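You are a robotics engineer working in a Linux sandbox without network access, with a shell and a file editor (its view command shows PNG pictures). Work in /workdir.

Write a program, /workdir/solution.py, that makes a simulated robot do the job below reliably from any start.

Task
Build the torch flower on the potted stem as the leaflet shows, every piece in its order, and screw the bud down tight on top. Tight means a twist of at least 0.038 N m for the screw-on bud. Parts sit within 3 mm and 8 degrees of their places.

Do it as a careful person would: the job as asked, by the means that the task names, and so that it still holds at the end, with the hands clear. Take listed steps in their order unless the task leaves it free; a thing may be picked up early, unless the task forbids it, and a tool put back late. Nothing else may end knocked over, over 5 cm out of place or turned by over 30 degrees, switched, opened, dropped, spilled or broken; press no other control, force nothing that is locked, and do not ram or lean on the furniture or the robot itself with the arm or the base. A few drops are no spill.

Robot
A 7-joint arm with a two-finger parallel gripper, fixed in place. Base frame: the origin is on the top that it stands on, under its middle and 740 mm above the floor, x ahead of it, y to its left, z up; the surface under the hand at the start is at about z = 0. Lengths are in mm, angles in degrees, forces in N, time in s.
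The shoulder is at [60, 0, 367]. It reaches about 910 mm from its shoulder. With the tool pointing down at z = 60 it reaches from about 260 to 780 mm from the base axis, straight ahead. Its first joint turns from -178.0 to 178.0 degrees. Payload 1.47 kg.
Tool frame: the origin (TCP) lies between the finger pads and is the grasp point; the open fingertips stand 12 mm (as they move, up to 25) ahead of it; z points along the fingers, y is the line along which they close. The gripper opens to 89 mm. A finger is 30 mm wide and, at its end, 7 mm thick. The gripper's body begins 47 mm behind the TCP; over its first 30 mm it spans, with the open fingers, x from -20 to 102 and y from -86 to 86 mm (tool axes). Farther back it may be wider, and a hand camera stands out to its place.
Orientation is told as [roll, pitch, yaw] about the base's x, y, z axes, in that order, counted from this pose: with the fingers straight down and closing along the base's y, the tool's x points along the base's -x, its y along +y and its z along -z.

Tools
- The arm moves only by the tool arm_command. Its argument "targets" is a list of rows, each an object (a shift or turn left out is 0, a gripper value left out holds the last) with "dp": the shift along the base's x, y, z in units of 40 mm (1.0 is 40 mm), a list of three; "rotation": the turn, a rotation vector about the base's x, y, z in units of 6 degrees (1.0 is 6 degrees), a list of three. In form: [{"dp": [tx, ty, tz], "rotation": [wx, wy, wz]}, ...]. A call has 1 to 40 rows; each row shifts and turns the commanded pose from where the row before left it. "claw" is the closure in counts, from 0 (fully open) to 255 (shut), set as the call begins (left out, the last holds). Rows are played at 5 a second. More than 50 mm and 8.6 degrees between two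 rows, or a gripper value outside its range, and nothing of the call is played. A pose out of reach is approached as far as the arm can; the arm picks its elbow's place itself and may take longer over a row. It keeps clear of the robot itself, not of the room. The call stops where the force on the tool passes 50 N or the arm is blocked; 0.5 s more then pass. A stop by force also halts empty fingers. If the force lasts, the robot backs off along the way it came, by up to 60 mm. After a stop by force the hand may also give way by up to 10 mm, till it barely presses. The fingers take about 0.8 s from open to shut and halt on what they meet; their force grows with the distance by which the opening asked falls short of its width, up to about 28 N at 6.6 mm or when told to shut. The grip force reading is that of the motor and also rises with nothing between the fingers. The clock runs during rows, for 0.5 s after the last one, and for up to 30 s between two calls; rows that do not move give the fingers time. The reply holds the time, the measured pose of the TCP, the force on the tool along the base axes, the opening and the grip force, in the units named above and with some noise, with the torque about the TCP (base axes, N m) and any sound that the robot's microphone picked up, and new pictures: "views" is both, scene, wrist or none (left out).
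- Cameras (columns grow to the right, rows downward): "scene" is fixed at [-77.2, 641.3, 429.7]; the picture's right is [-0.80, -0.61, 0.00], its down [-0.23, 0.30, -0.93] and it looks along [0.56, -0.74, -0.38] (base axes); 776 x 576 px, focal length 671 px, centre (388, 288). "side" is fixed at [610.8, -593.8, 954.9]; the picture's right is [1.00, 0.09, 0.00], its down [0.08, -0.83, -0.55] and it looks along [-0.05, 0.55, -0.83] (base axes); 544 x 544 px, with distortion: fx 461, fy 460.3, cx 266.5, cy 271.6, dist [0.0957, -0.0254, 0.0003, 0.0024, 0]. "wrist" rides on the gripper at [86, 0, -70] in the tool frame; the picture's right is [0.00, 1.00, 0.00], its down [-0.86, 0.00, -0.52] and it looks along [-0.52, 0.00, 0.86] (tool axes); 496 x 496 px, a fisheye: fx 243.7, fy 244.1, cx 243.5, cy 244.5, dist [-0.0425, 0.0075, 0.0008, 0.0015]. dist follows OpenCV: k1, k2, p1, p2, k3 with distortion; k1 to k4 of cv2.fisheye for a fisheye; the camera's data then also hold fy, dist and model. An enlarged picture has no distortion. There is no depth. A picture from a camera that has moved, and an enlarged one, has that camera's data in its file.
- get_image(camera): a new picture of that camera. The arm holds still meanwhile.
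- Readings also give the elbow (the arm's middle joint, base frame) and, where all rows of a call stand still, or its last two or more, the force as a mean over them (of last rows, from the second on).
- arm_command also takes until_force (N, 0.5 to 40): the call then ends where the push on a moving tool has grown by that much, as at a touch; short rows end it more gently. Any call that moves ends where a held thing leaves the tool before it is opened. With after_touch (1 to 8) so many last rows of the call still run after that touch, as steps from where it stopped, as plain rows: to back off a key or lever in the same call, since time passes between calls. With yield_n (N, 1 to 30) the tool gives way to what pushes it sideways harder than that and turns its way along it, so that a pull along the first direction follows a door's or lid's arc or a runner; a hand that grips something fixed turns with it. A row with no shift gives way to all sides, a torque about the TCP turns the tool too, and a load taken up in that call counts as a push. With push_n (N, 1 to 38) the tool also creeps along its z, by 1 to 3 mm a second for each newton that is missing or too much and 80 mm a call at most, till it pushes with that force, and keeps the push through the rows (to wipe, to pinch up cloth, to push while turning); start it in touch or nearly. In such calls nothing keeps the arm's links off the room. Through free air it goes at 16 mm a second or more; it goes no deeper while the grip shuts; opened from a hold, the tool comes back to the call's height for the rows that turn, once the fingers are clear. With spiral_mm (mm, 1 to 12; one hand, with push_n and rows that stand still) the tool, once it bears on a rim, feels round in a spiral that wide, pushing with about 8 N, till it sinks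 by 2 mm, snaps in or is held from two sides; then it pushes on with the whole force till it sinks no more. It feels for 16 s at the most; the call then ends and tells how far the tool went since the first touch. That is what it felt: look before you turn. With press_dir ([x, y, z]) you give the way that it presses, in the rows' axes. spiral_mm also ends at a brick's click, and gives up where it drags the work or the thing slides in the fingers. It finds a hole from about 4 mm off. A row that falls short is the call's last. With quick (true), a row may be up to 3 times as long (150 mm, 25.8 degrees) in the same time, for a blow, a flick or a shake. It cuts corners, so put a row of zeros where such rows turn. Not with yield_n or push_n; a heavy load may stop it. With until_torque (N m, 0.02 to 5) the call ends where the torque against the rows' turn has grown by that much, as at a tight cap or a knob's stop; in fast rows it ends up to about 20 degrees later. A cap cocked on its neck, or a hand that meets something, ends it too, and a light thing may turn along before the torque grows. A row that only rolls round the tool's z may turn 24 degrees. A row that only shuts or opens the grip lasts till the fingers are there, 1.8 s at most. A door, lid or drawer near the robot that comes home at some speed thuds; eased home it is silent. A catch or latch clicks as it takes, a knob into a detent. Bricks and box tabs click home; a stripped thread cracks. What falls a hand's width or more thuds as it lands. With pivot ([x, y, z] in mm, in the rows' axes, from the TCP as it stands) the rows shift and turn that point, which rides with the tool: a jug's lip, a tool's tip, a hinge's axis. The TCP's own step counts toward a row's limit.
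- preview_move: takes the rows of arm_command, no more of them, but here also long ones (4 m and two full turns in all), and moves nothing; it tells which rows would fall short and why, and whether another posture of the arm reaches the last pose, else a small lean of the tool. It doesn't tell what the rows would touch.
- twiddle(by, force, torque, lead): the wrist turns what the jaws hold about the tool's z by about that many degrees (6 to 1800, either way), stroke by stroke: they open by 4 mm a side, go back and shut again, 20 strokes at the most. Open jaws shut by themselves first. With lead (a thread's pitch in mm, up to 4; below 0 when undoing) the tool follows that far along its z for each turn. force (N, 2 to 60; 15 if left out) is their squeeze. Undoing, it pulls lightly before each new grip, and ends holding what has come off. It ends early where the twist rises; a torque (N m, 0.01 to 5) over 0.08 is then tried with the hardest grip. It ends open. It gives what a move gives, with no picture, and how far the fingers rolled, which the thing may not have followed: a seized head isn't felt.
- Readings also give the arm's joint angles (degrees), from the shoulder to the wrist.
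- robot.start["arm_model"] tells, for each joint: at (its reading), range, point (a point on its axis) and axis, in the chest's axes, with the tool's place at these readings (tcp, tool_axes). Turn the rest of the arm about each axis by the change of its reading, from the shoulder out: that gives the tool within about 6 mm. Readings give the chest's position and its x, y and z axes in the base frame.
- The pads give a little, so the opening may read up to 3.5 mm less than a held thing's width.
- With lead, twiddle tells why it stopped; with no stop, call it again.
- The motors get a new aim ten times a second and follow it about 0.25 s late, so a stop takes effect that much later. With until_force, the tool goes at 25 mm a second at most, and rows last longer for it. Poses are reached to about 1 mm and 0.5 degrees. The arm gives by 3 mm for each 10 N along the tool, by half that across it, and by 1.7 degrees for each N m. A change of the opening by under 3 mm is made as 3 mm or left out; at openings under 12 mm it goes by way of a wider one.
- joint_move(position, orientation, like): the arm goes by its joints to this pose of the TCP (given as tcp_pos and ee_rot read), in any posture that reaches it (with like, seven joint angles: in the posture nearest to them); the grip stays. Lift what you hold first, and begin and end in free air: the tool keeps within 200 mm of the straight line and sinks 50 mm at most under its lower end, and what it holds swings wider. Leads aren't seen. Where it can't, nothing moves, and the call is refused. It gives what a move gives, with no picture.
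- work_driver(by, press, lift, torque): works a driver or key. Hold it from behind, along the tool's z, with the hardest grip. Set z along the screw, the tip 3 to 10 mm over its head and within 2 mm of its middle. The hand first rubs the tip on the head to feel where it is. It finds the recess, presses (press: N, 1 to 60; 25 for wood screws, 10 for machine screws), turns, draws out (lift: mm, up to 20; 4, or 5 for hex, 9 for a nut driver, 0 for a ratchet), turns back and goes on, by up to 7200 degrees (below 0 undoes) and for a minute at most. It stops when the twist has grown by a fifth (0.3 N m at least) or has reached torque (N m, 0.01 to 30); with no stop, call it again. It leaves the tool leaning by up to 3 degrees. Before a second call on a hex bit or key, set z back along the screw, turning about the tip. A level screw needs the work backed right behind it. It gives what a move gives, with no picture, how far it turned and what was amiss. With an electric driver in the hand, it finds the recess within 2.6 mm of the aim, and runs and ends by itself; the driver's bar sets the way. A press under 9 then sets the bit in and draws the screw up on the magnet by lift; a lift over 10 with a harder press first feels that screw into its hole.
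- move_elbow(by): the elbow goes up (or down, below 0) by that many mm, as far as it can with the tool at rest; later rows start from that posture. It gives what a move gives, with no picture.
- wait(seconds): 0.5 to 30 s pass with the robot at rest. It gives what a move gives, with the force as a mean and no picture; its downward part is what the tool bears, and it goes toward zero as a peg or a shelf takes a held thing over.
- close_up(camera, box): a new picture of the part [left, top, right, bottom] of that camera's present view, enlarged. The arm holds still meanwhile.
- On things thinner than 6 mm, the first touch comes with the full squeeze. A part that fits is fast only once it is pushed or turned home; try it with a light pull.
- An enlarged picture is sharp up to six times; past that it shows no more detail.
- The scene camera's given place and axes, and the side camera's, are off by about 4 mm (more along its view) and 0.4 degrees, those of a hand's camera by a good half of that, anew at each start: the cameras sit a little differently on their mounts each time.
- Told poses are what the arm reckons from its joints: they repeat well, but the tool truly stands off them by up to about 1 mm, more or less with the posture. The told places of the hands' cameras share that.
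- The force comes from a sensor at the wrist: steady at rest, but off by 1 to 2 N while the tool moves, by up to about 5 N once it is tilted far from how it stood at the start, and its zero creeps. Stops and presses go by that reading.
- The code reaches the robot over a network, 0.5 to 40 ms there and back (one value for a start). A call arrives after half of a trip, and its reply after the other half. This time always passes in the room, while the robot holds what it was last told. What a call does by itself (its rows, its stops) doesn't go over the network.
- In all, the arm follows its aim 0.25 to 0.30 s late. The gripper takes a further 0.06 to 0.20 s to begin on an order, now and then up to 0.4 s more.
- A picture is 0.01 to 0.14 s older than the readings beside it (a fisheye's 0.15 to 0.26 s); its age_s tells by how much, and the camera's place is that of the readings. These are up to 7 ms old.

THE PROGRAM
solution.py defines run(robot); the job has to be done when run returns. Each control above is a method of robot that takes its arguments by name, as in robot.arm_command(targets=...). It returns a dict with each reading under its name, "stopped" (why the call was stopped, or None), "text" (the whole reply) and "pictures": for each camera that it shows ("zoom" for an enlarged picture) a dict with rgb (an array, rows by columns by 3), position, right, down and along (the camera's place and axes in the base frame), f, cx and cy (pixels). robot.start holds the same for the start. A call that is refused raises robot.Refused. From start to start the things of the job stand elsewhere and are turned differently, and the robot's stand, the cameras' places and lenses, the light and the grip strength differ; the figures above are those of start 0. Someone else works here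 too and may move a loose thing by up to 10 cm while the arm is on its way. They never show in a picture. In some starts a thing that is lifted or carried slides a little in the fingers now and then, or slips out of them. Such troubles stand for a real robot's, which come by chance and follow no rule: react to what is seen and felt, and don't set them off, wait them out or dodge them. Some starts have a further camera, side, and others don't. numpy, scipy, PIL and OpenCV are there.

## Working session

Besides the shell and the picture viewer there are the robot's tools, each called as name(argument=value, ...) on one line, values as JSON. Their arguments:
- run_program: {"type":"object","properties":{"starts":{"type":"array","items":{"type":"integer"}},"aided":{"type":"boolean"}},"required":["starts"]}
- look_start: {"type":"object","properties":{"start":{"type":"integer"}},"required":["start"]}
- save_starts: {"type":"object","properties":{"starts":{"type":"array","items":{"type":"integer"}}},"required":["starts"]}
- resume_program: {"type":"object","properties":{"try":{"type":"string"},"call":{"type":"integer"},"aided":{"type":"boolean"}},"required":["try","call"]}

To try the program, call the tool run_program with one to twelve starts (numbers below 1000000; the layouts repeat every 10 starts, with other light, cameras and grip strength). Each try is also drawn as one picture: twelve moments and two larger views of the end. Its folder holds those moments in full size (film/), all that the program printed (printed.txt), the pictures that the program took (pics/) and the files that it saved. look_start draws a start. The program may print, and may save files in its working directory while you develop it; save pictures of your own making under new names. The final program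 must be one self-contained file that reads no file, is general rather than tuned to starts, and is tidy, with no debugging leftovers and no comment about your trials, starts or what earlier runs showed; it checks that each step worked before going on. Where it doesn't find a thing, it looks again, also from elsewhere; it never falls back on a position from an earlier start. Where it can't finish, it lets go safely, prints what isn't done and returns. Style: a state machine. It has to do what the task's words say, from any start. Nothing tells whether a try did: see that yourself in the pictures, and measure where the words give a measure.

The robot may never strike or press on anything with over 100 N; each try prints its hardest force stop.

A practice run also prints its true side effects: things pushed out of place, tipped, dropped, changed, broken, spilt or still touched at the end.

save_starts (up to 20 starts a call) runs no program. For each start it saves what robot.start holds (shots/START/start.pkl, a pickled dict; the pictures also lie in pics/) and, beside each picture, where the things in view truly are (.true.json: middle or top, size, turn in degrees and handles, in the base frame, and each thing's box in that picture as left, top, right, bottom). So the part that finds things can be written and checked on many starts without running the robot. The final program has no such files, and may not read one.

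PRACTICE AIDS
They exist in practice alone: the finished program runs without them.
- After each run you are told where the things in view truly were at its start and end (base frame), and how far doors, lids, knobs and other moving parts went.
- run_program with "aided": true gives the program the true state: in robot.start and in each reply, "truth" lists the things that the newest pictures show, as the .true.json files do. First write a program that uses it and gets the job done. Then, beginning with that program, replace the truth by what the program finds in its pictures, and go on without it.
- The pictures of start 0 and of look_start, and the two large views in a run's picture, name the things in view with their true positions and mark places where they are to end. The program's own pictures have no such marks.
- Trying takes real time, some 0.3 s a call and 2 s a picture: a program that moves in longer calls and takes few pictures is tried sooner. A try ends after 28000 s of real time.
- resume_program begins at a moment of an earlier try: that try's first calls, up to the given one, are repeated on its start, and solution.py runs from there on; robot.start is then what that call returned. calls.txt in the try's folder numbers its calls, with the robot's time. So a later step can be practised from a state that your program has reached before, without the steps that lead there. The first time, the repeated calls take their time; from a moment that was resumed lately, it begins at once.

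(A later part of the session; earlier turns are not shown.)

```bash
cd /workdir; python dev/lg.py 022_start43 . ZZZ j | grep -E 'until_torque' | cut -c1-130; python dev/lg.py 022_start43 . ZZZ c | grep -E '^   c7[3-8]' | grep -v -E 'claw|uf3' | sed -E 's/ +c([0-9]+) [0-9]+s [a-z_]+ \{[^}]*\} \[([^]]*)\] F (\[[^]]*\]) T ([-0-9.]+).*/\1\3\4/' | tr '\n' ' '
```

```text
   c631 846s arm_c {33,until_torque: 0.035} [274.9,-382.4,275.5] F [0.7,-1.3,-0.7] T 0.02 w 23.3 [-53,-2,-7,129,-1,54,115]
   c637 866s arm_c {33,until_torque: 0.035} [275.3,-383.0,276.1] F [0.3,-0.3,-0.8] T 0.03 w 24.5 [-47,-2,-13,128,-1,54,115]
   c643 884s arm_c {33,until_torque: 0.035} [275.0,-382.0,275.8] F [1.3,-0.6,-0.7] T 0.04 w 23.5 [-43,-3,-17,129,-1,54,115]
   c649 900s arm_c {33,until_torque: 0.035} [274.8,-382.9,275.6] F [0.9,-0.4,-3.0] T 0.03 w 23.5 [-40,-2,-21,128,-1,54,114]
   c655 916s arm_c {33,until_torque: 0.035} [275.2,-383.4,276.4] F [1.4,-1.0,-0.7] T 0.03 w 24.0 [-38,-2,-23,128,-1,54,115]
   c661 933s arm_c {33,until_torque: 0.035} [275.3,-382.7,277.2] F [0.6,-0.9,-0.3] T 0.02 w 23.5 [-36,-3,-24,128,-1,54,114]
   c667 948s arm_c {33,until_torque: 0.035} [274.8,-383.5,276.5] F [0.9,-0.3,-1.0] T 0.02 w 23.5 [-36,-3,-25,128,-2,54,114]
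   c673 964s arm_c {33,until_torque: 0.035} [275.1,-383.0,276.4] F [0.9,-0.2,-0.7] T 0.02 w 24.0 [-35,-3,-26,128,-2,54,115]
   c679 978s arm_c {33,until_torque: 0.035} [275.4,-382.7,276.1] F [1.7,0.3,-0.8] T 0.02 w 24.0 [-34,-2,-26,128,-1,54,115]
   c685 989s arm_c {33,until_torque: 0.035} [276.0,-382.1,276.6] F [0.7,0.5,-0.8] T 0.01 w 23.5 [-31,-3,-29,128,-1,54,4] ! row 18:
   c700 1002s arm_c {12,until_torque: 0.035} [276.4,-381.3,276.6] F [1.1,0.3,-0.6] T 0.02 w 23.5 [-32,-3,-28,129,-1,53,57] ! row 4
   c715 1014s arm_c {4,until_torque: 0.035} [276.5,-381.1,276.8] F [1.5,1.1,0.0] T 0.04 w 23.5 [-34,-3,-26,129,-2,53,115]
   c721 1023s arm_c {33,until_torque: 0.035} [276.2,-382.2,277.8] F [1.7,0.1,0.2] T 0.02 w 24.5 [-28,-3,-32,128,-2,55,-98] ! row 3
   c736 1040s arm_c {27,until_torque: 0.035} [275.2,-382.0,277.2] F [0.7,-0.8,-0.4] T 0.01 w 24.0 [-32,-3,-28,128,-2,54,46] ! row 
   c751 1053s arm_c {6,until_torque: 0.035} [275.3,-381.5,277.2] F [0.6,1.1,0.1] T 0.03 w 23.5 [-34,-2,-26,128,-1,55,115]
   c757 1062s arm_c {33,until_torque: 0.035} [275.2,-384.1,277.2] F [1.6,0.4,-0.3] T 0.02 w 24.0 [-28,-3,-32,128,-2,54,-87] ! row 
   c772 1081s arm_c {25,until_torque: 0.035} [275.4,-383.8,276.1] F [1.3,-0.5,-2.8] T 0.02 w 24.0 [-33,-2,-28,128,-1,54,113]
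   c778 1093s arm_c {33,until_torque: 0.035} [275.3,-382.1,277.0] F [0.3,0.1,-0.6] T 0.01 w 24.0 [-29,-3,-32,128,-2,54,-67] ! row 
   c793 1111s arm_c {22,until_torque: 0.035} [275.9,-381.6,277.1] F [1.1,-0.9,-0.8] T 0.01 w 23.5 [-33,-2,-28,128,-1,55,86] ! row 
   c814 1131s arm_c {33,until_torque: 0.035} [275.6,-382.6,276.9] F [2.1,0.3,-0.5] T -0.04 w 23.5 [-27,-3,-33,129,-2,54,-114] ! ro
730[1.9,-1.8,2.5]0.03 731[1.1,-2.2,2.7]0.04 732[0.3,-1.6,3.3]0.05 733[0.0,-1.1,3.5]0.02 734[-0.2,-0.2,3.7]0.04 735[0.1,-0.6,0.0]0.01 736[0.7,-0.8,-0.4]0.01 737[-0.1,-0.4,3.1]0.02 738[0.0,-0.4,3.0]0.04 739[-0.3,0.3,3.0]0.03 740[-0.1,-0.1,3.3]0.02 741[0.3,0.6,3.1]0.02 742[0.4,0.9,3.1]0.04 743[0.5,0.9,3.1]0.02 744[1.2,1.1,2.7]0.03 745[1.9,0.6,2.4]0.08 746[2.0,0.7,2.6]0.05 747[2.5,-0.4,2.0]0.06 748[2.9,-0.1,2.1]0.05 749[2.8,-0.6,2.2]0.07 750[2.9,-0.5,-0.3]0.03 751[0.6,1.1,0.1]0.03 753[0.6,0.4,-0.5]0.02 755[0.5,0.5,-0.2]0.02 757[1.6,0.4,-0.3]0.02 758[1.3,1.0,3.1]0.01 759[1.6,0.9,2.9]0.03 760[2.5,0.6,2.9]0.06 761[2.3,-0.1,2.4]0.03 762[2.8,-1.1,1.4]0.07 763[2.5,-1.2,2.2]0.08 764[2.9,-1.7,2.6]0.06 765[2.4,-1.8,2.5]0.05 766[2.3,-1.3,2.6]0.04 767[1.4,-1.8,2.5]0.05 768[2.1,-2.4,3.0]0.05 769[1.9,-1.9,2.4]0.01 770[1.2,-2.5,2.3]0.08 771[1.1,-2.8,0.0]0.03 772[1.3,-0.5,-2.8]0.02 774[1.0,-0.6,-0.8]0.02 776[1.3,-0.3,-0.6]0.02 778[0.3,0.1,-0.6]0.01 779[0.2,0.6,3.3]0.03 780[0.7,1.0,2.6]0.03 781[0.9,0.9,2.5]0.05 782[1.1,1.4,2.6]0.06 783[2.2,0.9,2.5]0.07 784[2.0,0.2,1.8]0.07 785[2.2,0.6,2.1]0.04 786[2.5,-0.6,2.5]0.05 787[2.3,-1.5,2.2]0.06 788[2.0,-1.3,2.3]0.05 789[2.2,-2.0,1.7]0.0 
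```

```bash
cd /workdir && ls && wc -l src/*.py dev/*.py && cat dev/mk.sh && cat src/a_geometry.py src/b_shapes.py
```

```text
dev
log.txt
pics
runs
shots
solution.py
src
start0
v
   112 src/a_geometry.py
   200 src/b_shapes.py
   144 src/c_hand.py
   545 src/d_vision.py
   237 src/e_plan.py
   181 src/f_robot.py
   514 src/g_job.py
     2 dev/_res.py
   149 dev/base.py
    69 dev/core0.py
   108 dev/dbg.py
    16 dev/e1.py
    31 dev/e2.py
    33 dev/e3.py
    28 dev/e4.py
    40 dev/e5.py
    37 dev/e6.py
    35 dev/e7.py
     7 dev/ed.py
   117 dev/fit.py
    27 dev/lg.py
    30 dev/lib.py
     8 dev/res.py
    60 dev/shapes0.py
    10 dev/sheet.py
    10 dev/t0.py
     7 dev/t1.py
    20 dev/t10.py
    16 dev/t11.py
    20 dev/t12.py
    12 dev/t13.py
    17 dev/t14.py
    38 dev/t2.py
     5 dev/t20.py
    11 dev/t21.py
    11 dev/t22.py
    22 dev/t23.py
    22 dev/t24.py
    11 dev/t3.py
     8 dev/t4.py
    13 dev/t5.py
     6 dev/t6.py
    23 dev/t7.py
    17 dev/t8.py
    24 dev/t9.py
    31 dev/x1.py
     2 dev/x_def.py
    36 dev/x_screw.py
    10 dev/yaws.py
  3132 total
#!/bin/bash
cat /workdir/src/[a-z]_*.py "$@" > /workdir/solution.py
import contextlib
import copy
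import dataclasses
import enum
import functools
import itertools
import math

import cv2
import numpy as np
from scipy.interpolate import CubicSpline
from scipy.linalg import block_diag
from scipy.spatial.transform import Rotation

# ---------------------------------------------------------------------------------------------
# Geometry.  A pose is a 4 x 4 matrix; most helpers also take stacks of them.
# ---------------------------------------------------------------------------------------------

EX, EY, UP = np.eye(3)
FINGERS_DOWN = np.diag([-1.0, 1.0, -1.0])


def norm(v):
    return np.linalg.norm(v, axis=-1)


def unit(v):
    v = np.asarray(v, float)
    return v / (norm(v)[..., None] + 1e-12)


def rotation(vector):
    """Rotation matrices for rotation vectors in radians."""
    vector = np.asarray(vector, float)
    return Rotation.from_rotvec(vector.reshape(-1, 3)).as_matrix().reshape(vector.shape + (3,))


def rotation_vector(matrix):
    return Rotation.from_matrix(matrix.reshape(-1, 3, 3)).as_rotvec().reshape(matrix.shape[:-1])


def pose(position=(0, 0, 0), axes=np.eye(3)):
    position, axes = np.asarray(position, float), np.asarray(axes, float)
    out = np.zeros(np.broadcast_shapes(position.shape[:-1], axes.shape[:-2]) + (4, 4))
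    out[..., :3, :3], out[..., :3, 3], out[..., 3, 3] = axes, position, 1.0
    return out


def turn(axis, degrees):
    return pose(axes=rotation(np.radians(degrees)[..., None] * np.asarray(axis, float)))


def inverse(p):
    axes = np.swapaxes(p[..., :3, :3], -1, -2)
    return pose(-(axes @ p[..., :3, 3:])[..., 0], axes)


def carry(p, points):
    """Points (n x 3) moved by a pose, or by each of a stack of poses."""
    return points @ np.swapaxes(p[..., :3, :3], -1, -2) + p[..., None, :3, 3]


def shifted(p, by):
    return pose(by) @ p


def raised(p, by):
    return shifted(p, np.asarray(by, float)[..., None] * UP)


def placed(p, position):
    return pose(position, p[..., :3, :3])


def angle_between(p, q):
    trace = np.sum(p[..., :3, :3] * q[..., :3, :3], axis=(-1, -2))
    return np.degrees(np.arccos(np.clip((trace - 1) / 2, -1, 1)))


def distance(p, q):
    return norm(p[..., :3, 3] - q[..., :3, 3])


def tilt(p):
    """Angle between a pose's z and the vertical."""
    return np.degrees(np.arccos(np.clip(p[..., 2, 2], -1, 1)))


def heading(p):
    """Turn of a nearly upright pose about the vertical."""
    return np.degrees(np.arctan2(p[..., 1, 0] - p[..., 0, 1], p[..., 0, 0] + p[..., 1, 1]))


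def wrap(degrees, period=360.0):
    return (degrees + period / 2) % period - period / 2


def between(p, q, shares):
    """Poses on the straight way from p to q."""
    shares = np.asarray(shares, float)[..., None]
    spin = rotation(shares * rotation_vector(q[:3, :3] @ p[:3, :3].T))
    return pose(p[:3, 3] + shares * (q[:3, 3] - p[:3, 3]), spin @ p[:3, :3])


def squared_up(columns):
    u, _, vt = np.linalg.svd(np.array(columns, float).T)
    return u @ vt


def lattice(*axes):
    return np.stack(np.meshgrid(*axes, indexing="ij"), -1).reshape(-1, len(axes)).astype(float)


# ---------------------------------------------------------------------------------------------
# The kit.  A part's frame has its origin under the hub, z along the bore, x through a petal.
# ---------------------------------------------------------------------------------------------

BORE, THREAD_PITCH = 3.6, 1.0
SOIL, STEM_TOP, POT_RADIUS = 42.0, 237.0, 46.0
BOARD_TOP, BOARD_SIZES = 18.0, ((244, 280), (270, 300))


class Mesh:
    """A surface made of tubes: grids of points whose rings are closed."""

    def __init__(self, tubes):
        quads, edges, neighbours = [], [], []
        vertex_count = quad_count = 0
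        for tube in tubes:
            rings, around = tube.shape[:2]
            v = np.arange(rings * around).reshape(rings, around) + vertex_count
            q = np.arange((rings - 1) * around).reshape(rings - 1, around) + quad_count
            w = np.roll(v, -1, 1)
            quads.append(np.dstack([v[:-1], w[:-1], w[1:], v[1:]]).reshape(-1, 4))
            for edge, beside in (((w[:-1], w[1:]), 1), ((v[1:], w[1:]), 0)):
                edges.append(np.dstack(edge).reshape(-1, 2))
                neighbours.append(np.dstack([q, np.roll(q, -1, beside)]).reshape(-1, 2))
            vertex_count += v.size
            quad_count += q.size
        self.vertices = np.concatenate([tube.reshape(-1, 3) for tube in tubes])
        self.quads, self.edges, self.neighbours = map(np.concatenate, (quads, edges, neighbours))

    def surface(self, spacing):
        """Points that cover the surface evenly."""
        found = []
        for a, b, c, d in self.vertices[self.quads]:
            s, t = (np.linspace(0, 1, int(max(norm(e), norm(f)) * 1.5 / spacing) + 2)
                    for e, f in ((b - a, c - d), (d - a, c - b)))
            s, t = s[:, None, None], t[:, None]
            found.append(((a + s * (b - a)) * (1 - t) + (d + s * (c - d)) * t).reshape(-1, 3))
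        found = np.concatenate(found)
        return found[np.unique(np.round(found / spacing), axis=0, return_index=True)[1]]


def spline(knots, count):
    return CubicSpline(np.linspace(0, 1, len(knots)), knots)(np.linspace(0, 1, count))


def revolved(profile, sides=24):
    radius, z = np.array(profile, float).T[..., None]
    angle = np.linspace(0, 2 * np.pi, sides, endpoint=False)
    return np.dstack([radius * np.cos(angle), radius * np.sin(angle), z + 0 * angle])


def hub(radius, height, sides=24):
    return revolved([(BORE, 0), (radius, 0), (radius, height), (BORE, height), (BORE, 0)], sides)


def petals(count, radii, heights, half_widths, bend, curl):
    """A ring of thin petals; bend wraps them round the axis and curl lifts their edges."""
    r, z, w = spline(np.c_[radii, heights, half_widths + [0]], 11).T[..., None]
    y = w * np.array([-1, -0.5, 0, 0.5, 1, 0.5, 0, -0.5])
    lift = curl * y * y / 100 + np.minimum(w, 1) * 0.15 * np.array([0, 1, 1, 1, 0, -1, -1, -1])
    arc = bend * y / r
    slope = unit(np.gradient(np.c_[r, z], axis=0))
    petal = np.dstack([r - y * np.sin(arc / 2) * np.sinc(arc / 2 / np.pi) - lift * slope[:, 1:],
                       y * np.sinc(arc / np.pi), z + lift * slope[:, :1]])
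    return [petal @ turn(UP, 360 * k / count)[:3, :3].T for k in range(count)]


def ribbons(knots, count):
    """A band that stands on edge along a curve, and its mirror image."""
    line = spline(knots, count)
    side = unit(np.gradient(line, axis=0))[:, ::-1] * [0.15, -0.15]
    band = np.stack([np.c_[line + s * side, np.full(count, z)]
                     for s, z in ((1, 2.2), (1, 9.8), (-1, 9.8), (-1, 2.2))], 1)
    ends = band.mean(1, keepdims=True).repeat(4, 1)
    band = np.concatenate([ends[:1], band, ends[-1:]])
    return [band, band * [-1, 1, 1]]


class Kind:
    """One sort of part.

    colour, tint: its colour family and its usual log chroma.
    rise:         what it adds to the height of the stack.
    folds:        how often it repeats in a turn (0: it is round).
    grips:        where the pads may bear: (half width, lowest z, highest z, headings of the hand).
    two_way:      it is the same after half a turn about its y.
    soft:         it gives in a grip.
    """

    def __init__(self, name, tubes, colour, tint=None, rise=0, folds=0, grips=(), two_way=False,
                 soft=False):
        self.name, self.colour, self.tint, self.rise = name, colour, tint, rise
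        self.folds, self.grips, self.two_way, self.soft = folds, grips, two_way, soft
        self.mesh = Mesh(tubes)
        self.radius = norm(self.mesh.vertices[:, :2]).max()
        self.height = self.mesh.vertices[:, 2].max()
        self.middle = self.height / 2 * UP
        self.extent = norm(self.mesh.vertices - self.middle).max()
        self.cell = self.extent / 14
        self.points = self.mesh.surface(min(2.0, 0.7 * self.cell))

    def squeezed(self, along, opening):
        """The same part as it looks between fingers that close along a direction."""
        if not self.soft:
            return self
        other, share = copy.copy(self), 1 - min(1, opening / (2 * self.grips[0][0]))
        other.mesh = copy.copy(self.mesh)
        other.mesh.vertices = self.mesh.vertices @ (np.eye(3) - share * np.outer(along, along))
        return other


ALL_ROUND = np.arange(0, 360, 15)

MOSS = Kind("moss disc", [hub(27, 9, 40)], "green", (-0.21, -1.45), 9, 0,
            [(27, 0, 9, ALL_ROUND)], two_way=True)
BOW = Kind("ribbon bow",
           [hub(7, 12), *ribbons([(3.1, -5.2), (11.4, -13.1), (15.9, -24.9)], 6),
            *ribbons([(6.5, 2.4), (14.9, 9.9), (22, 11.9), (30.4, 8), (32.9, 2), (31, -4.6),
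                      (24.8, -6), (15.3, -3.6), (6, -1.1)], 17)],
           "yellow", (0.28, -1.8), 12, 1,
           [(33.2, 2.2, 9.8, np.array([90, 270])), (10.5, 2.2, 12, np.array([0, 180]))], two_way=True)
LEAVES = Kind("leaf pair",
              [hub(8, 14), *petals(2, [6.9, 20.3, 32.9, 46.1, 59.3, 72.3],
                                   [3.5, 7.9, 12, 15.7, 15.5, 12.8],
                                   [1.9, 12.2, 14.8, 13.8, 9.2], 0, -0.2)],
              "green", (-0.51, -2.3), 14, 2, [(8, 0, 14, ALL_ROUND)])
SLEEVE = Kind("stem sleeve", [hub(6.85, 16)], "green", (-0.63, -1.9), 16, 0,
              [(6.85, 0, 16, ALL_ROUND)], two_way=True)
CALYX = Kind("calyx",
             [hub(8, 12), *petals(5, [7, 10.3, 14.2, 17.7, 20.6, 24.4],
                                  [1.7, 3.7, 5.8, 7.5, 7.8, 7.4],
                                  [1.1, 4.5, 5.9, 5.5, 3.9], 0.3, 0.8)],
             "green", (-0.64, -2.2), 12, 5, [(8, 0, 12, ALL_ROUND)])
LARGE_WHORL = Kind("large whorl",
                   [hub(8, 15), *petals(7, [7, 19, 29, 40.3, 50.7, 60.2],
                                        [2, 4, 6.2, 6.3, 4.9, 1.6],
                                        [3, 9.5, 12.5, 13.2, 10], 0.3, 1.2)],
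                   "pink", (2.45, 2.1), 15, 7, [(8, 0, 15, ALL_ROUND)])
MEDIUM_WHORL = Kind("medium whorl",
                    [hub(8, 15), *petals(7, [7, 16, 25.4, 34.8, 43.5, 52.2],
                                         [2, 4.9, 7.2, 9.8, 12.1, 11.2],
                                         [3, 8, 11.5, 12.2, 9.6], 0.2, 0.6)],
                    "pink", (2.87, 2.4), 15, 7, [(8, 0, 15, ALL_ROUND)])
SMALL_WHORL = Kind("small whorl",
                   [hub(8, 15), *petals(6, [7, 15.8, 24.5, 32.2, 37.8, 43.2],
                                        [2.1, 3.4, 7.6, 13.3, 19.1, 22.1],
                                        [3.1, 8.3, 11.5, 12.1, 9.5], 0.4, 1.6)],
                   "pink", (2.52, 1.14), 15, 6, [(8, 0, 15, ALL_ROUND)])
WIDE_CUP = Kind("wide petal cup",
                [hub(8, 15), *petals(6, [7, 16.2, 22.8, 25.5, 27, 29.5],
                                     [2.3, 5.5, 12.3, 18.3, 25.6, 33.1],
                                     [4, 11, 14, 14.1, 10.4], 0.8, 0.1)],
                "pink", (1.73, 0.78), 15, 6, [(26.7, 17, 28, np.arange(0, 360, 60))], soft=True)
MEDIUM_CUP = Kind("medium petal cup",
                  [hub(8, 15), *petals(6, [7, 13.9, 19.2, 21.7, 22.9, 25.3],
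                                       [2.3, 5.2, 11.8, 18.5, 26.1, 34.1],
                                       [4, 9.3, 12.8, 12.2, 8.8], 0.9, -0.2)],
                  "pink", (0.65, 0.12), 15, 6, [(22.7, 17, 28, np.arange(0, 360, 60))], soft=True)
NARROW_CUP = Kind("narrow petal cup",
                  [hub(8, 15), *petals(5, [7, 12.8, 16.5, 18.1, 18.9, 20.8],
                                       [2.1, 5.3, 12.2, 18.9, 26.1, 34.1],
                                       [5, 10.1, 12.5, 12.3, 8.7], 1, -0.3)],
                  "beige", (0.17, -0.24), 15, 5, [(20, 17, 28, np.arange(18, 360, 36))], soft=True)
BUD = Kind("screw-on bud",
           [revolved([(0, 8), (3, 8), (3, 0), (7.5, 0), *zip(
               spline([7.5, 12.3, 12.9, 13, 11.3, 6.8, 0], 13), np.linspace(11.7, 56.8, 13))])],
           "pink", (1.0, 0.33), 0, 0, [(13.2, 20, 38, ALL_ROUND)])

POT = Kind("pot", [revolved([(0, 0), (36.6, 0), (41.9, 31.9), (POT_RADIUS, 31.9), (POT_RADIUS, 41),
                             (44.1, SOIL), (0, SOIL)], 40)], "clay")


def stem_above(low):
    shaft = [(3, z) for z in np.linspace(low, STEM_TOP - 2.1, 12)]
    return Kind("stem", [revolved([(0, low), *shaft, (1.8, STEM_TOP), (0, STEM_TOP)])], "stem")


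STEM = stem_above(SOIL)

# The leaflet: the pieces from the soil up, each with its turn about the stem from the bow's.
LEAFLET = [(MOSS, 0), (BOW, 0), (LEAVES, 0), (SLEEVE, 0), (LEAVES, 90), (SLEEVE, 0), (CALYX, 0),
           (LARGE_WHORL, 28.6), (MEDIUM_WHORL, 3), (SMALL_WHORL, 55.5), (WIDE_CUP, 23.5),
           (MEDIUM_CUP, 47), (NARROW_CUP, 26), (BUD, 0)]


class Thing:
    """A part and where it is."""

    def __init__(self, kind, where):
        self.kind, self.pose = kind, where

    @property
    def middle(self):
        return carry(self.pose, self.kind.middle[None])[0]

    @property
    def points(self):
        return carry(self.pose, self.kind.points)
```

```bash
cd /workdir && cat src/g_job.py
```

```text
# ---------------------------------------------------------------------------------------------
# The job, as a state machine.
# ---------------------------------------------------------------------------------------------

State = enum.Enum("State", "SURVEY CHOOSE SEARCH REACH PICK CARRY THREAD RELEASE INSPECT ADJUST "
                           "SET_DOWN SCREW RECOVER FINISH GIVE_UP END")

MOST_PLANS, MOST_SURVEYS, MOST_PROBES, MOST_STROKES = 12, 7, 12, 16
YAW_TOLERANCE, HEIGHT_TOLERANCE = 4.0, 2.5
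BUD_ENTRY, BUD_GRIP, BUD_OPENING = 5.0, 276.0, 36.0
SEAT_TWIST, TIGHT_TWIST, WRIST_TRAVEL = 0.035, 0.06, 115.0


def azimuth(point):
    return math.degrees(math.atan2(point[1] - BASE[1], point[0] - BASE[0]))


def station(bearing, radius, lean, height=316.0):
    """A pose from which the hand camera looks down on the table."""
    return pose(BASE) @ turn(UP, bearing) @ pose((radius, 0, height)) @ tool_axes(180, lean)


def upright_fit(spread, rise=0.01):
    """The spread for a thing that stands upright."""
    return 0.01, 0.01, 0.01, spread, spread, rise


class Feeler:
    """Where the stem may be, as seen from where it was thought to be, while a bore feels for it."""

    SLIDES, ENTERS = 0.6, 1.8

    def __init__(self, least_known):
        self.places = lattice(np.arange(-4.5, 4.6, 0.3), np.arange(-4.5, 4.6, 0.3), [0])
        along = self.places @ least_known
        spread = norm(self.places) ** 2 - 0.6 * along ** 2
        self.belief = (1 + spread / 0.5) ** -2.5

    def likeliest(self, radius):
        near = above(-norm(self.places[:, None] - self.places), -radius, 0.8)
        return self.places[(near @ self.belief).argmax()]

    def stopped(self, offset, entered):
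        """Takes note of a try that met the stem's tip, or entered and caught on its side."""
        off = norm(self.places[:, :2] - offset[:2])
        missed = above(off, self.ENTERS, 1.0)
        self.belief *= 0.02 + (above(off, self.SLIDES, 0.7) * (1 - missed) if entered else missed)


def upright(where):
    """A nearly upright pose without its tilt."""
    return placed(turn(UP, heading(where)), where[:3, 3])


class Job:
    def __init__(self, robot):
        self.hand = Hand(robot)
        self.fixed = np.zeros((2 * Ground.COUNT,) * 2, np.float32)
        self.pot, self.loose, self.stack, self.facing = None, [], [], 0.0
        self.plan = self.chosen = self.held = self.on_stem = self.last_seen = self.fault = None
        self.tried, self.plans_made, self.surveys, self.adjustments = [], 0, 0, 0
        self.strokes, self.tight = 0, False

    def run(self, state=State.SURVEY):
        while state is not State.END:
            try:
                state = getattr(self, state.name.lower())()
            except Slipped:
                state = self.after_slip()
            except (Blocked, self.hand.robot.Refused):
                state = State.END if state in (State.FINISH, State.GIVE_UP) else State.RECOVER

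    # What is known -------------------------------------------------------------------------

    @property
    def kind(self):
        return LEAFLET[len(self.stack)][0]

    @property
    def level(self):
        return SOIL + sum(kind.rise for kind, _ in LEAFLET[:len(self.stack)])

    def plant(self, stem=True):
        if self.pot is None:
            return []
        own = [Thing(POT, self.pot)]
        if stem:
            own += [Thing(STEM, self.pot)] + [self.on_stem] * bool(self.on_stem)
        return own + [Thing(thing.kind, self.pot @ thing.pose) for thing in self.stack]

    def room(self, without=None, stem=True):
        return Room(self.fixed, self.plant(stem) + [t for t in self.loose if t is not without])

    def seats(self):
        """Every pose on the stem that is right for the piece in turn; the bow sets the facing."""
        kind, yaw = LEAFLET[len(self.stack)]
        level = STEM_TOP - BUD_ENTRY if kind is BUD else self.level
        return raised(self.pot, level) @ turn(UP, self.facing + yaw) @ spins(MOSS if kind is BOW else kind)

    def nearest_seat(self, where):
        seats = self.seats()
        if len(seats) > 9:
            return placed(upright(where), seats[0, :3, 3])
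        return seats[angle_between(seats, where).argmin()]

    def go(self, target, like=None):
        if like is None:
            like = self.hand.arm.postures(target[None])[0][0]
        if self.hand.held_width:
            self.hand.travel(target, like, self.room(), carry(self.held, self.kind.points[::9]))
        else:
            self.hand.travel(target, like, self.room())

    def next_piece(self, placed_thing):
        self.stack.append(Thing(placed_thing.kind, inverse(self.pot) @ placed_thing.pose))
        self.on_stem, self.tried, self.plans_made, self.adjustments = None, [], 0, 0
        return State.CHOOSE

    # Finding things ------------------------------------------------------------------------

    def scan(self, stations, around=None):
        """Wide pictures from the stations, and enlarged ones of what looks like parts."""
        wide, tiles = [], []
        self.hand.open(0)
        for target in stations:
            try:
                self.go(target)
            except Blocked:
                continue
            wide.append(self.hand.look())
            if self.pot is None:
                self.hand.lens.learn_cast(wide)
            known = self.plant() + self.loose
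            tiles += [self.hand.look_at(*tile) for tile in worth_enlarging(wide[-1], known, around)]
        return wide, tiles

    def missing(self):
        kinds = [kind for kind, _ in LEAFLET[len(self.stack):]]
        for thing in self.loose:
            kinds.remove(thing.kind)
        return sorted(kinds, key=lambda kind: -kind.extent)

    def take_stock(self, views, around=None):
        for kind in self.missing():
            found = find_part(kind, views, self.plant() + self.loose, around)
            if found:
                self.loose.append(found)

    def survey(self):
        """Looks over the whole table for the pot, the parts and what is in the way."""
        self.surveys += 1
        if self.surveys > MOST_SURVEYS:
            return self.fail("the pot or a part was not found")
        side = 1 if self.surveys % 2 else -1
        outer = [station(side * b, 412, 28) for b in np.arange(105, -106, -35) - 9 * (self.surveys // 2 % 2)]
        inner = [station(side * b, 385, 6) for b in np.arange(-88, 89, 44) + 7 * (self.surveys % 3 - 1)]
        known, self.pot = self.pot, self.pot if self.stack else None
        wide, tiles = self.scan(outer + inner)
        ground = Ground(wide)
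        fits = [Fit(POT, guess, [view for view in tiles + wide if view.shows(guess[:3, 3] + 30 * UP)], 6,
                    upright_fit(10)) for guess in ground.pots()]
        best = max(fits, key=lambda fit: fit.match)
        self.pot = known
        if best.match > 0.5:
            self.pot = pose((*best.pose[:2, 3], 0))
        if self.pot is None:
            return State.SURVEY
        if not self.hand.lens.calibrated:
            self.calibrate([(POT, view) for view in tiles if view.shows(best.middle)])
        self.take_stock(tiles)
        self.fixed = Room.fixtures(ground, self.plant() + self.loose)
        return State.CHOOSE

    def calibrate(self, sightings):
        """Looks at the stem and the pot from three sides, to learn where the camera sits."""
        self.hand.open(WIDEST)
        tip = self.pot[:3, 3] + STEM_TOP * UP
        for side in (60, 180, 300):
            self.go(placed(tool_axes(azimuth(tip) + side, 0), tip + 45 * UP))
            sightings += [(STEM, self.hand.look_at(tip - 6 * UP, 14)),
                          (POT, self.hand.look_at(self.pot[:3, 3] + SOIL * UP, 55))]
        self.pot = calibrate(self.hand.lens, self.pot, sightings)

    def search(self):
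        """Looks from nearby for a part that is not where it was, and then everywhere."""
        around, self.last_seen = self.last_seen, None
        if around is None:
            return State.SURVEY
        radius = norm((around - BASE)[:2])
        reach = np.clip(radius, 340, 520)
        lean = np.clip(24 + (radius - reach) / 12, 8, 40)
        stations = [station(azimuth(around) + side, reach, lean, 290) for side in (-16, 0, 16)]
        self.take_stock(self.scan(stations, around)[1], around)
        return State.CHOOSE

    def lose(self, thing):
        self.loose, self.last_seen = [t for t in self.loose if t is not thing], thing.middle
        return State.SEARCH

    # Taking a part -------------------------------------------------------------------------

    def choose(self):
        """Plans the grasp of the piece that is next on the leaflet."""
        self.plans_made += 1
        if self.plans_made > MOST_PLANS:
            return self.fail("it could not be put on the stem")
        things = [thing for thing in self.loose if thing.kind is self.kind]
        if not things:
            return State.SEARCH
        plans = [(Planner(self.hand.arm, self.seats(), self.room(thing), self.room(thing, False),
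                          self.tried, False).best(thing), thing) for thing in things]
        self.plan, self.chosen = min(plans, key=lambda p: p[0].cost if p[0] else math.inf)
        return State.REACH if self.plan else self.lose(self.chosen)

    def reach(self):
        """Goes near the part and makes sure that it still lies as planned."""
        plan = self.plan
        self.tried.append(plan.pick)
        self.hand.open(plan.grasps.opening)
        self.go(backed_off(plan.pick), plan.over_pick)
        self.tried.pop()
        view = self.hand.look_at(plan.thing.middle, self.kind.extent + 12)
        others = [thing for thing in self.loose if thing is not self.chosen]
        fit = Fit(self.kind, plan.thing.pose, [view], 4, (2, 2, 3, 2, 2, 0.5), others)
        shift, angle = misfit(self.kind, plan.thing.pose, fit.pose)
        if fit.match < 0.4 or shift > 3.5 or angle > 8:
            return self.lose(self.chosen)
        plan.pick = shifted(plan.pick, fit.middle - plan.thing.middle)
        plan.thing = fit
        return State.PICK

    def take(self, plan):
        """Feels its way onto the part and grips it; leaves it be if that does not go as planned."""
        hand = self.hand
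        hand.move(backed_off(plan.pick))
        hand.feel([(plan.pick @ pose((0, 0, -9)), 5), (raised(plan.pick, -0.6), 1.5)])
        if distance(hand.tool, plan.pick) < 3.5 and hand.grip(plan.grasps.width, self.kind.soft):
            self.held = inverse(hand.tool) @ plan.thing.pose
            self.held[1, 3] -= carry(self.held, self.kind.middle[None])[0, 1]
            return True
        self.tried.append(plan.pick)
        hand.let_go(plan.grasps.opening)
        return False

    def pick(self):
        hand, plan = self.hand, self.plan
        if not self.take(plan):
            return self.lose(self.chosen)
        self.loose.remove(self.chosen)
        self.tried.append(plan.pick)
        lifted = raised(hand.tool, 14)
        if hand.feel([(lifted, 4)], 12):
            return State.SET_DOWN
        if under_plate(np.concatenate([plan.thing.points, carry(lifted, plan.grasps.skin)])):
            hand.move(backed_off(lifted), step=15)
        return State.CARRY

    def set_down(self):
        """Lays the part back where it came from, or where the arm stands if it cannot get there."""
        hand, plan = self.hand, self.plan
        if distance(hand.tool, plan.pick) > 30:
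            with contextlib.suppress(Blocked):
                self.go(raised(backed_off(plan.pick), 25), plan.over_pick)
                hand.feel([(raised(plan.pick, 25), 5)])
        part = Thing(self.kind, hand.aim @ self.held)
        hand.feel([(raised(hand.aim, plan.thing.points[:, 2].min() - part.points[:, 2].min()), 2)])
        part = Thing(self.kind, hand.tool @ self.held)
        hand.let_go(plan.grasps.opening)
        return self.lose(part)

    # Putting it on the stem ----------------------------------------------------------------

    def see_held(self):
        """Measures how the part lies between the fingers; tells whether it was made out."""
        kind = self.kind.squeezed(self.held[1, :3], self.hand.opening)
        view = self.hand.look_at(Thing(kind, self.hand.tool @ self.held).middle, kind.extent + 14)
        about = pose((0, 0, tip_reach(self.hand.opening) - 4))
        best = Fit(kind, view.tool @ self.held, [view], 3, (2, 4, 6, 0.8, 1, 0.8), frame=view.tool)
        enough = best.match + 0.15
        for swung, slid in itertools.product((0, 14, -14, 30, -30), (0, 6, 12)):
            if best.match > 0.85:
                break
            guess = pose((0, 0, slid)) @ about @ turn(EY, swung) @ inverse(about) @ self.held
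            fit = Fit(kind, view.tool @ guess, [view], 4, (2, 6, 6, 2.5, 1, 2.5), frame=view.tool)
            best = fit if fit.match > max(enough, best.match) else best
        self.held = inverse(view.tool) @ best.pose
        return best.match > 0.4

    def home(self):
        """The tool's pose that has the held part on its seat."""
        return self.nearest_seat(self.plan.home @ self.held) @ inverse(self.held)

    def beside(self, tool, side):
        """A pose over the stem, just so far off that neither hand nor part hides the stem's top."""
        load, eye = carry(self.held, self.kind.points[::3]), CAMERA[:3, 3]
        shaft = self.pot[:3, 3] + lattice([-4, 4], [-4, 4], STEM_TOP - np.arange(0, 26, 5))
        offsets = lattice(side * np.arange(90 if self.kind is SLEEVE else 30, 110, 6), np.arange(-120, 121, 15))
        offsets = offsets[norm(offsets).argsort()] @ [tool[:3, 1], np.cross(tool[:3, 1], UP)]
        poses = shifted(aloft(tool, np.concatenate([self.plan.grasps.skin, load])), offsets)
        joints, reached = self.hand.arm.solve(poses, self.plan.over_home)
        for there in poses[reached & (self.hand.arm.strain(joints) < 3)]:
            seen = carry(inverse(there), shaft)
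            if not (behind_hand(seen, self.hand.opening).any()
                    or (unit(seen - eye) @ unit(load - eye).T).max() > 0.9995):
                return there
        return poses[0]

    def carry(self):
        """Brings the part over the stem, and measures both as they stand."""
        hand = self.hand
        tip = self.pot[:3, 3] + (STEM_TOP - 10) * UP
        self.go(self.beside(self.plan.home, 1), self.plan.over_home)
        views = [hand.look_at(tip, 20)]
        if not self.see_held() or angle_between(self.home(), self.plan.home) > 40:
            return State.SET_DOWN
        hand.move(self.beside(self.home(), -1), rest=1)
        views.append(hand.look_at(tip, 20))
        stem = Fit(stem_above(max(self.level + 2, 210)), self.pot, views, 5, upright_fit(4, 0.5))
        if stem.match < 0.5:
            self.set_down()
            return State.SURVEY
        self.pot = pose((*stem.pose[:2, 3], 0))
        return State.THREAD

    def thread(self):
        """Feels for the stem with the bore, then slides the part down as far as the hand can go."""
        hand, is_bud = self.hand, self.kind is BUD
        feeler = Feeler(unit(hand.tool[:3, 0] * (1, 1, 0)))
        seat_level, clear, entered = self.seats()[0, 2, 3], STEM_TOP + 5, False
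        for _ in range(MOST_PROBES):
            line = shifted(self.home(), feeler.likeliest(Feeler.ENTERS if is_bud else Feeler.SLIDES))
            ready, past = (raised(line, z - seat_level) for z in (clear, STEM_TOP - (7 if is_bud else 17)))
            hand.move(raised(ready, max(0, hand.aim[2, 3] - ready[2, 3])), ready, rest=not entered)
            caught = hand.feel([(past, 1.6)], 3.5)
            base = (hand.tool @ self.held)[:3, 3]
            entered = base[2] < STEM_TOP - 3.4
            if not caught or (entered and is_bud):
                break
            feeler.stopped(base - self.pot[:3, 3], entered)
            clear = base[2] + 2.5 if entered else STEM_TOP + 5
            hand.move(raised(hand.aim, clear - base[2]), rest=not entered)
            if not entered and not self.see_held():
                return State.SET_DOWN
        if not entered:
            return State.SET_DOWN
        self.on_stem = Thing(self.kind, self.home() @ self.held)
        if not caught and not is_bud:
            lowest = max(0, STEM_TOP - self.level - stem_room(self.held, hand.opening),
                         0.5 - self.room(stem=False).hand_gap(line[None], self.plan.grasps.skin)[0])
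            end = raised(line, min(lowest, hand.aim[2, 3] - line[2, 3]))
            hand.feel([(raised(end, min(5, hand.aim[2, 3] - end[2, 3])), 5), (end, 1.2)], 5)
        return State.RELEASE

    def release(self):
        self.last_seen = self.hand.tool[:3, 3]
        self.on_stem = Thing(self.kind, self.nearest_seat(self.hand.tool @ self.held))
        self.hand.let_go(self.plan.grasps.opening)
        return State.INSPECT

    def see_on_stem(self):
        """The piece in turn as it sits on the stem, or None if it is not there."""
        kind, seat, hand = self.kind, self.on_stem.pose, self.hand
        hand.level = CARRY_LEVEL + 35 * (kind is BUD)
        hand.rise(hand_skin(hand.opening))
        hand.open(WIDEST)
        views = []
        over = station(azimuth(seat[:3, 3]), norm((seat[:3, 3] - BASE)[:2]) - 25, 15, 290)
        over = raised(over, hand.level - CARRY_LEVEL)
        self.go(shifted(over, 55 * over[:3, 1]))
        views.append(hand.look_at(self.on_stem.middle, kind.extent + 14))
        hand.move(shifted(over, -55 * over[:3, 1]), rest=1)
        views.append(hand.look_at(self.on_stem.middle, kind.extent + 14))
        period = 360 / kind.folds if kind.folds else 1
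        yaws = sorted(np.arange(-period / 2, period / 2, 12) + period / 2 % 12, key=abs) if kind.folds else [0]
        best = None
        for rise, yaw in itertools.product((0, 7), yaws):
            fit = Fit(kind, raised(seat, rise) @ turn(UP, yaw), views, 4, (3, 3, 12, 0.8, 0.8, 3))
            best = max(best or fit, fit, key=lambda fit: fit.match)
            if best.match > 0.8:
                break
        return best if best.match > 0.5 else None

    def inspect(self):
        """Checks that the piece is on the stem, down on the one before and rightly turned."""
        found = self.on_stem = self.see_on_stem()
        if found is None:
            self.hand.level = CARRY_LEVEL
            return State.SEARCH
        seat = self.nearest_seat(found.pose)
        if self.kind is BUD:
            return State.FINISH if self.tight and found.pose[2, 3] < self.level + 3 else State.SCREW
        wrong = (abs(wrap(heading(found.pose) - heading(seat))) > YAW_TOLERANCE
                 or found.pose[2, 3] - seat[2, 3] > HEIGHT_TOLERANCE)
        if wrong and self.adjustments < 3:
            return State.ADJUST
        if self.kind is BOW:
            self.facing = heading(seat)
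        return self.next_piece(Thing(self.kind, placed(upright(found.pose), seat[:3, 3])))

    def adjust(self):
        """Takes the piece again where it sits, and turns it or presses it to its place."""
        hand, seat = self.hand, self.nearest_seat(self.on_stem.pose)
        self.adjustments += 1
        rise = self.on_stem.pose[2, 3] - seat[2, 3]
        thing = Thing(self.kind, placed(upright(self.on_stem.pose),
                                        seat[:3, 3] + rise * (rise > HEIGHT_TOLERANCE) * UP))
        room = self.room(stem=False)
        plan = Planner(hand.arm, seat[None], room, room, self.tried, True).best(thing)
        if plan is None:
            self.adjustments = math.inf
            return State.INSPECT
        self.plan = plan
        hand.open(plan.grasps.opening)
        self.go(backed_off(plan.pick), plan.over_pick)
        if not self.take(plan):
            return State.INSPECT
        hand.pause()
        self.see_held()
        error = wrap(heading(seat) - heading(hand.tool @ self.held))
        axis = pose((hand.tool @ self.held)[:3, 3])
        turned = axis @ turn(UP, np.linspace(0, error, 2 + int(abs(error) / 3))) @ inverse(axis) @ hand.aim
        hand.feel([(tool, 3) for tool in turned]
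                  + [(raised(turned[-1], seat[2, 3] - thing.pose[2, 3]), 2)], 6)
        self.see_held()
        return State.RELEASE

    # The bud, and the end ------------------------------------------------------------------

    def tighten(self, unloaded):
        """Presses the pot on the table and turns on by small steps; tells whether a firm twist lasts."""
        hand = self.hand
        hand.move(raised(hand.aim, -2.2))
        for _ in range(12):
            hand.roll(2.5, 2.5)
            if hand.twist - unloaded > TIGHT_TWIST:
                hand.pause()
                if hand.twist - unloaded > 0.8 * TIGHT_TWIST:
                    return True
        hand.move(raised(hand.aim, 2.2))
        return False

    def stroke(self, unloaded):
        """Turns the held bud as far as the wrist goes; tells whether it came tight on the way."""
        hand = self.hand
        while (room := WRIST_TRAVEL - math.degrees(hand.joints[6])) > 10:
            if not hand.roll(room, 7, SEAT_TWIST) and self.tighten(unloaded):
                return True
        return False

    def screw(self):
        """Takes the bud from above and turns it down, stroke by stroke, till it is tight."""
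        hand, axis = self.hand, self.pot[:3, 3]
        grip = placed(tool_axes(azimuth(axis) + WRIST_TRAVEL - 180, 0), axis + BUD_GRIP * UP)
        hand.open(BUD_OPENING)
        self.go(raised(grip, 45))
        self.tight = False
        while not self.tight:
            self.strokes += 1
            if self.strokes > MOST_STROKES:
                return self.fail("it did not come tight")
            hand.aim = hand.tool
            if hand.feel([(placed(hand.aim, grip[:3, 3]), 5)], 3):
                break
            unloaded = hand.twist
            hand.pause()
            unloaded = max(unloaded, hand.twist)
            if not hand.grip(2 * BUD.grips[0][0]):
                break
            self.tight = self.stroke(unloaded)
            hand.open(BUD_OPENING)
            if not self.tight:
                hand.roll(-WRIST_TRAVEL - math.degrees(hand.joints[6]), 20)
        hand.let_go(BUD_OPENING)
        return State.INSPECT

    def after_slip(self):
        """A part that left the fingers over the stem may be on it; else it has to be found."""
        self.last_seen = (self.hand.tool @ self.held)[:3, 3]
        return State.RELEASE if norm(self.last_seen[:2] - self.pot[:2, 3]) < 15 else State.SEARCH

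    def recover(self):
        """After a move that did not get through: lets go of what is held, and goes on from there."""
        self.plans_made += 1
        if self.plans_made > MOST_PLANS:
            return self.fail("the arm could not get there")
        if self.hand.held_width:
            return State.RELEASE if self.on_stem else State.SET_DOWN
        self.hand.follow([(raised(backed_off(self.hand.tool), 20), 10)])
        if self.on_stem:
            return State.INSPECT
        return State.SURVEY if self.pot is None else State.CHOOSE

    def fail(self, fault):
        self.fault = fault
        return State.GIVE_UP

    def give_up(self):
        names = ", ".join(kind.name for kind, _ in LEAFLET[len(self.stack):])
        print(f"Not done: {names}. Stopped at the {self.kind.name}: {self.fault}.")
        if self.hand.held_width:
            self.set_down()
        return State.FINISH

    def finish(self):
        """Takes the open hand up and away."""
        self.hand.rise(hand_skin(self.hand.opening))
        self.hand.open(WIDEST)
        return State.END


def run(robot):
    Job(robot).run()
```

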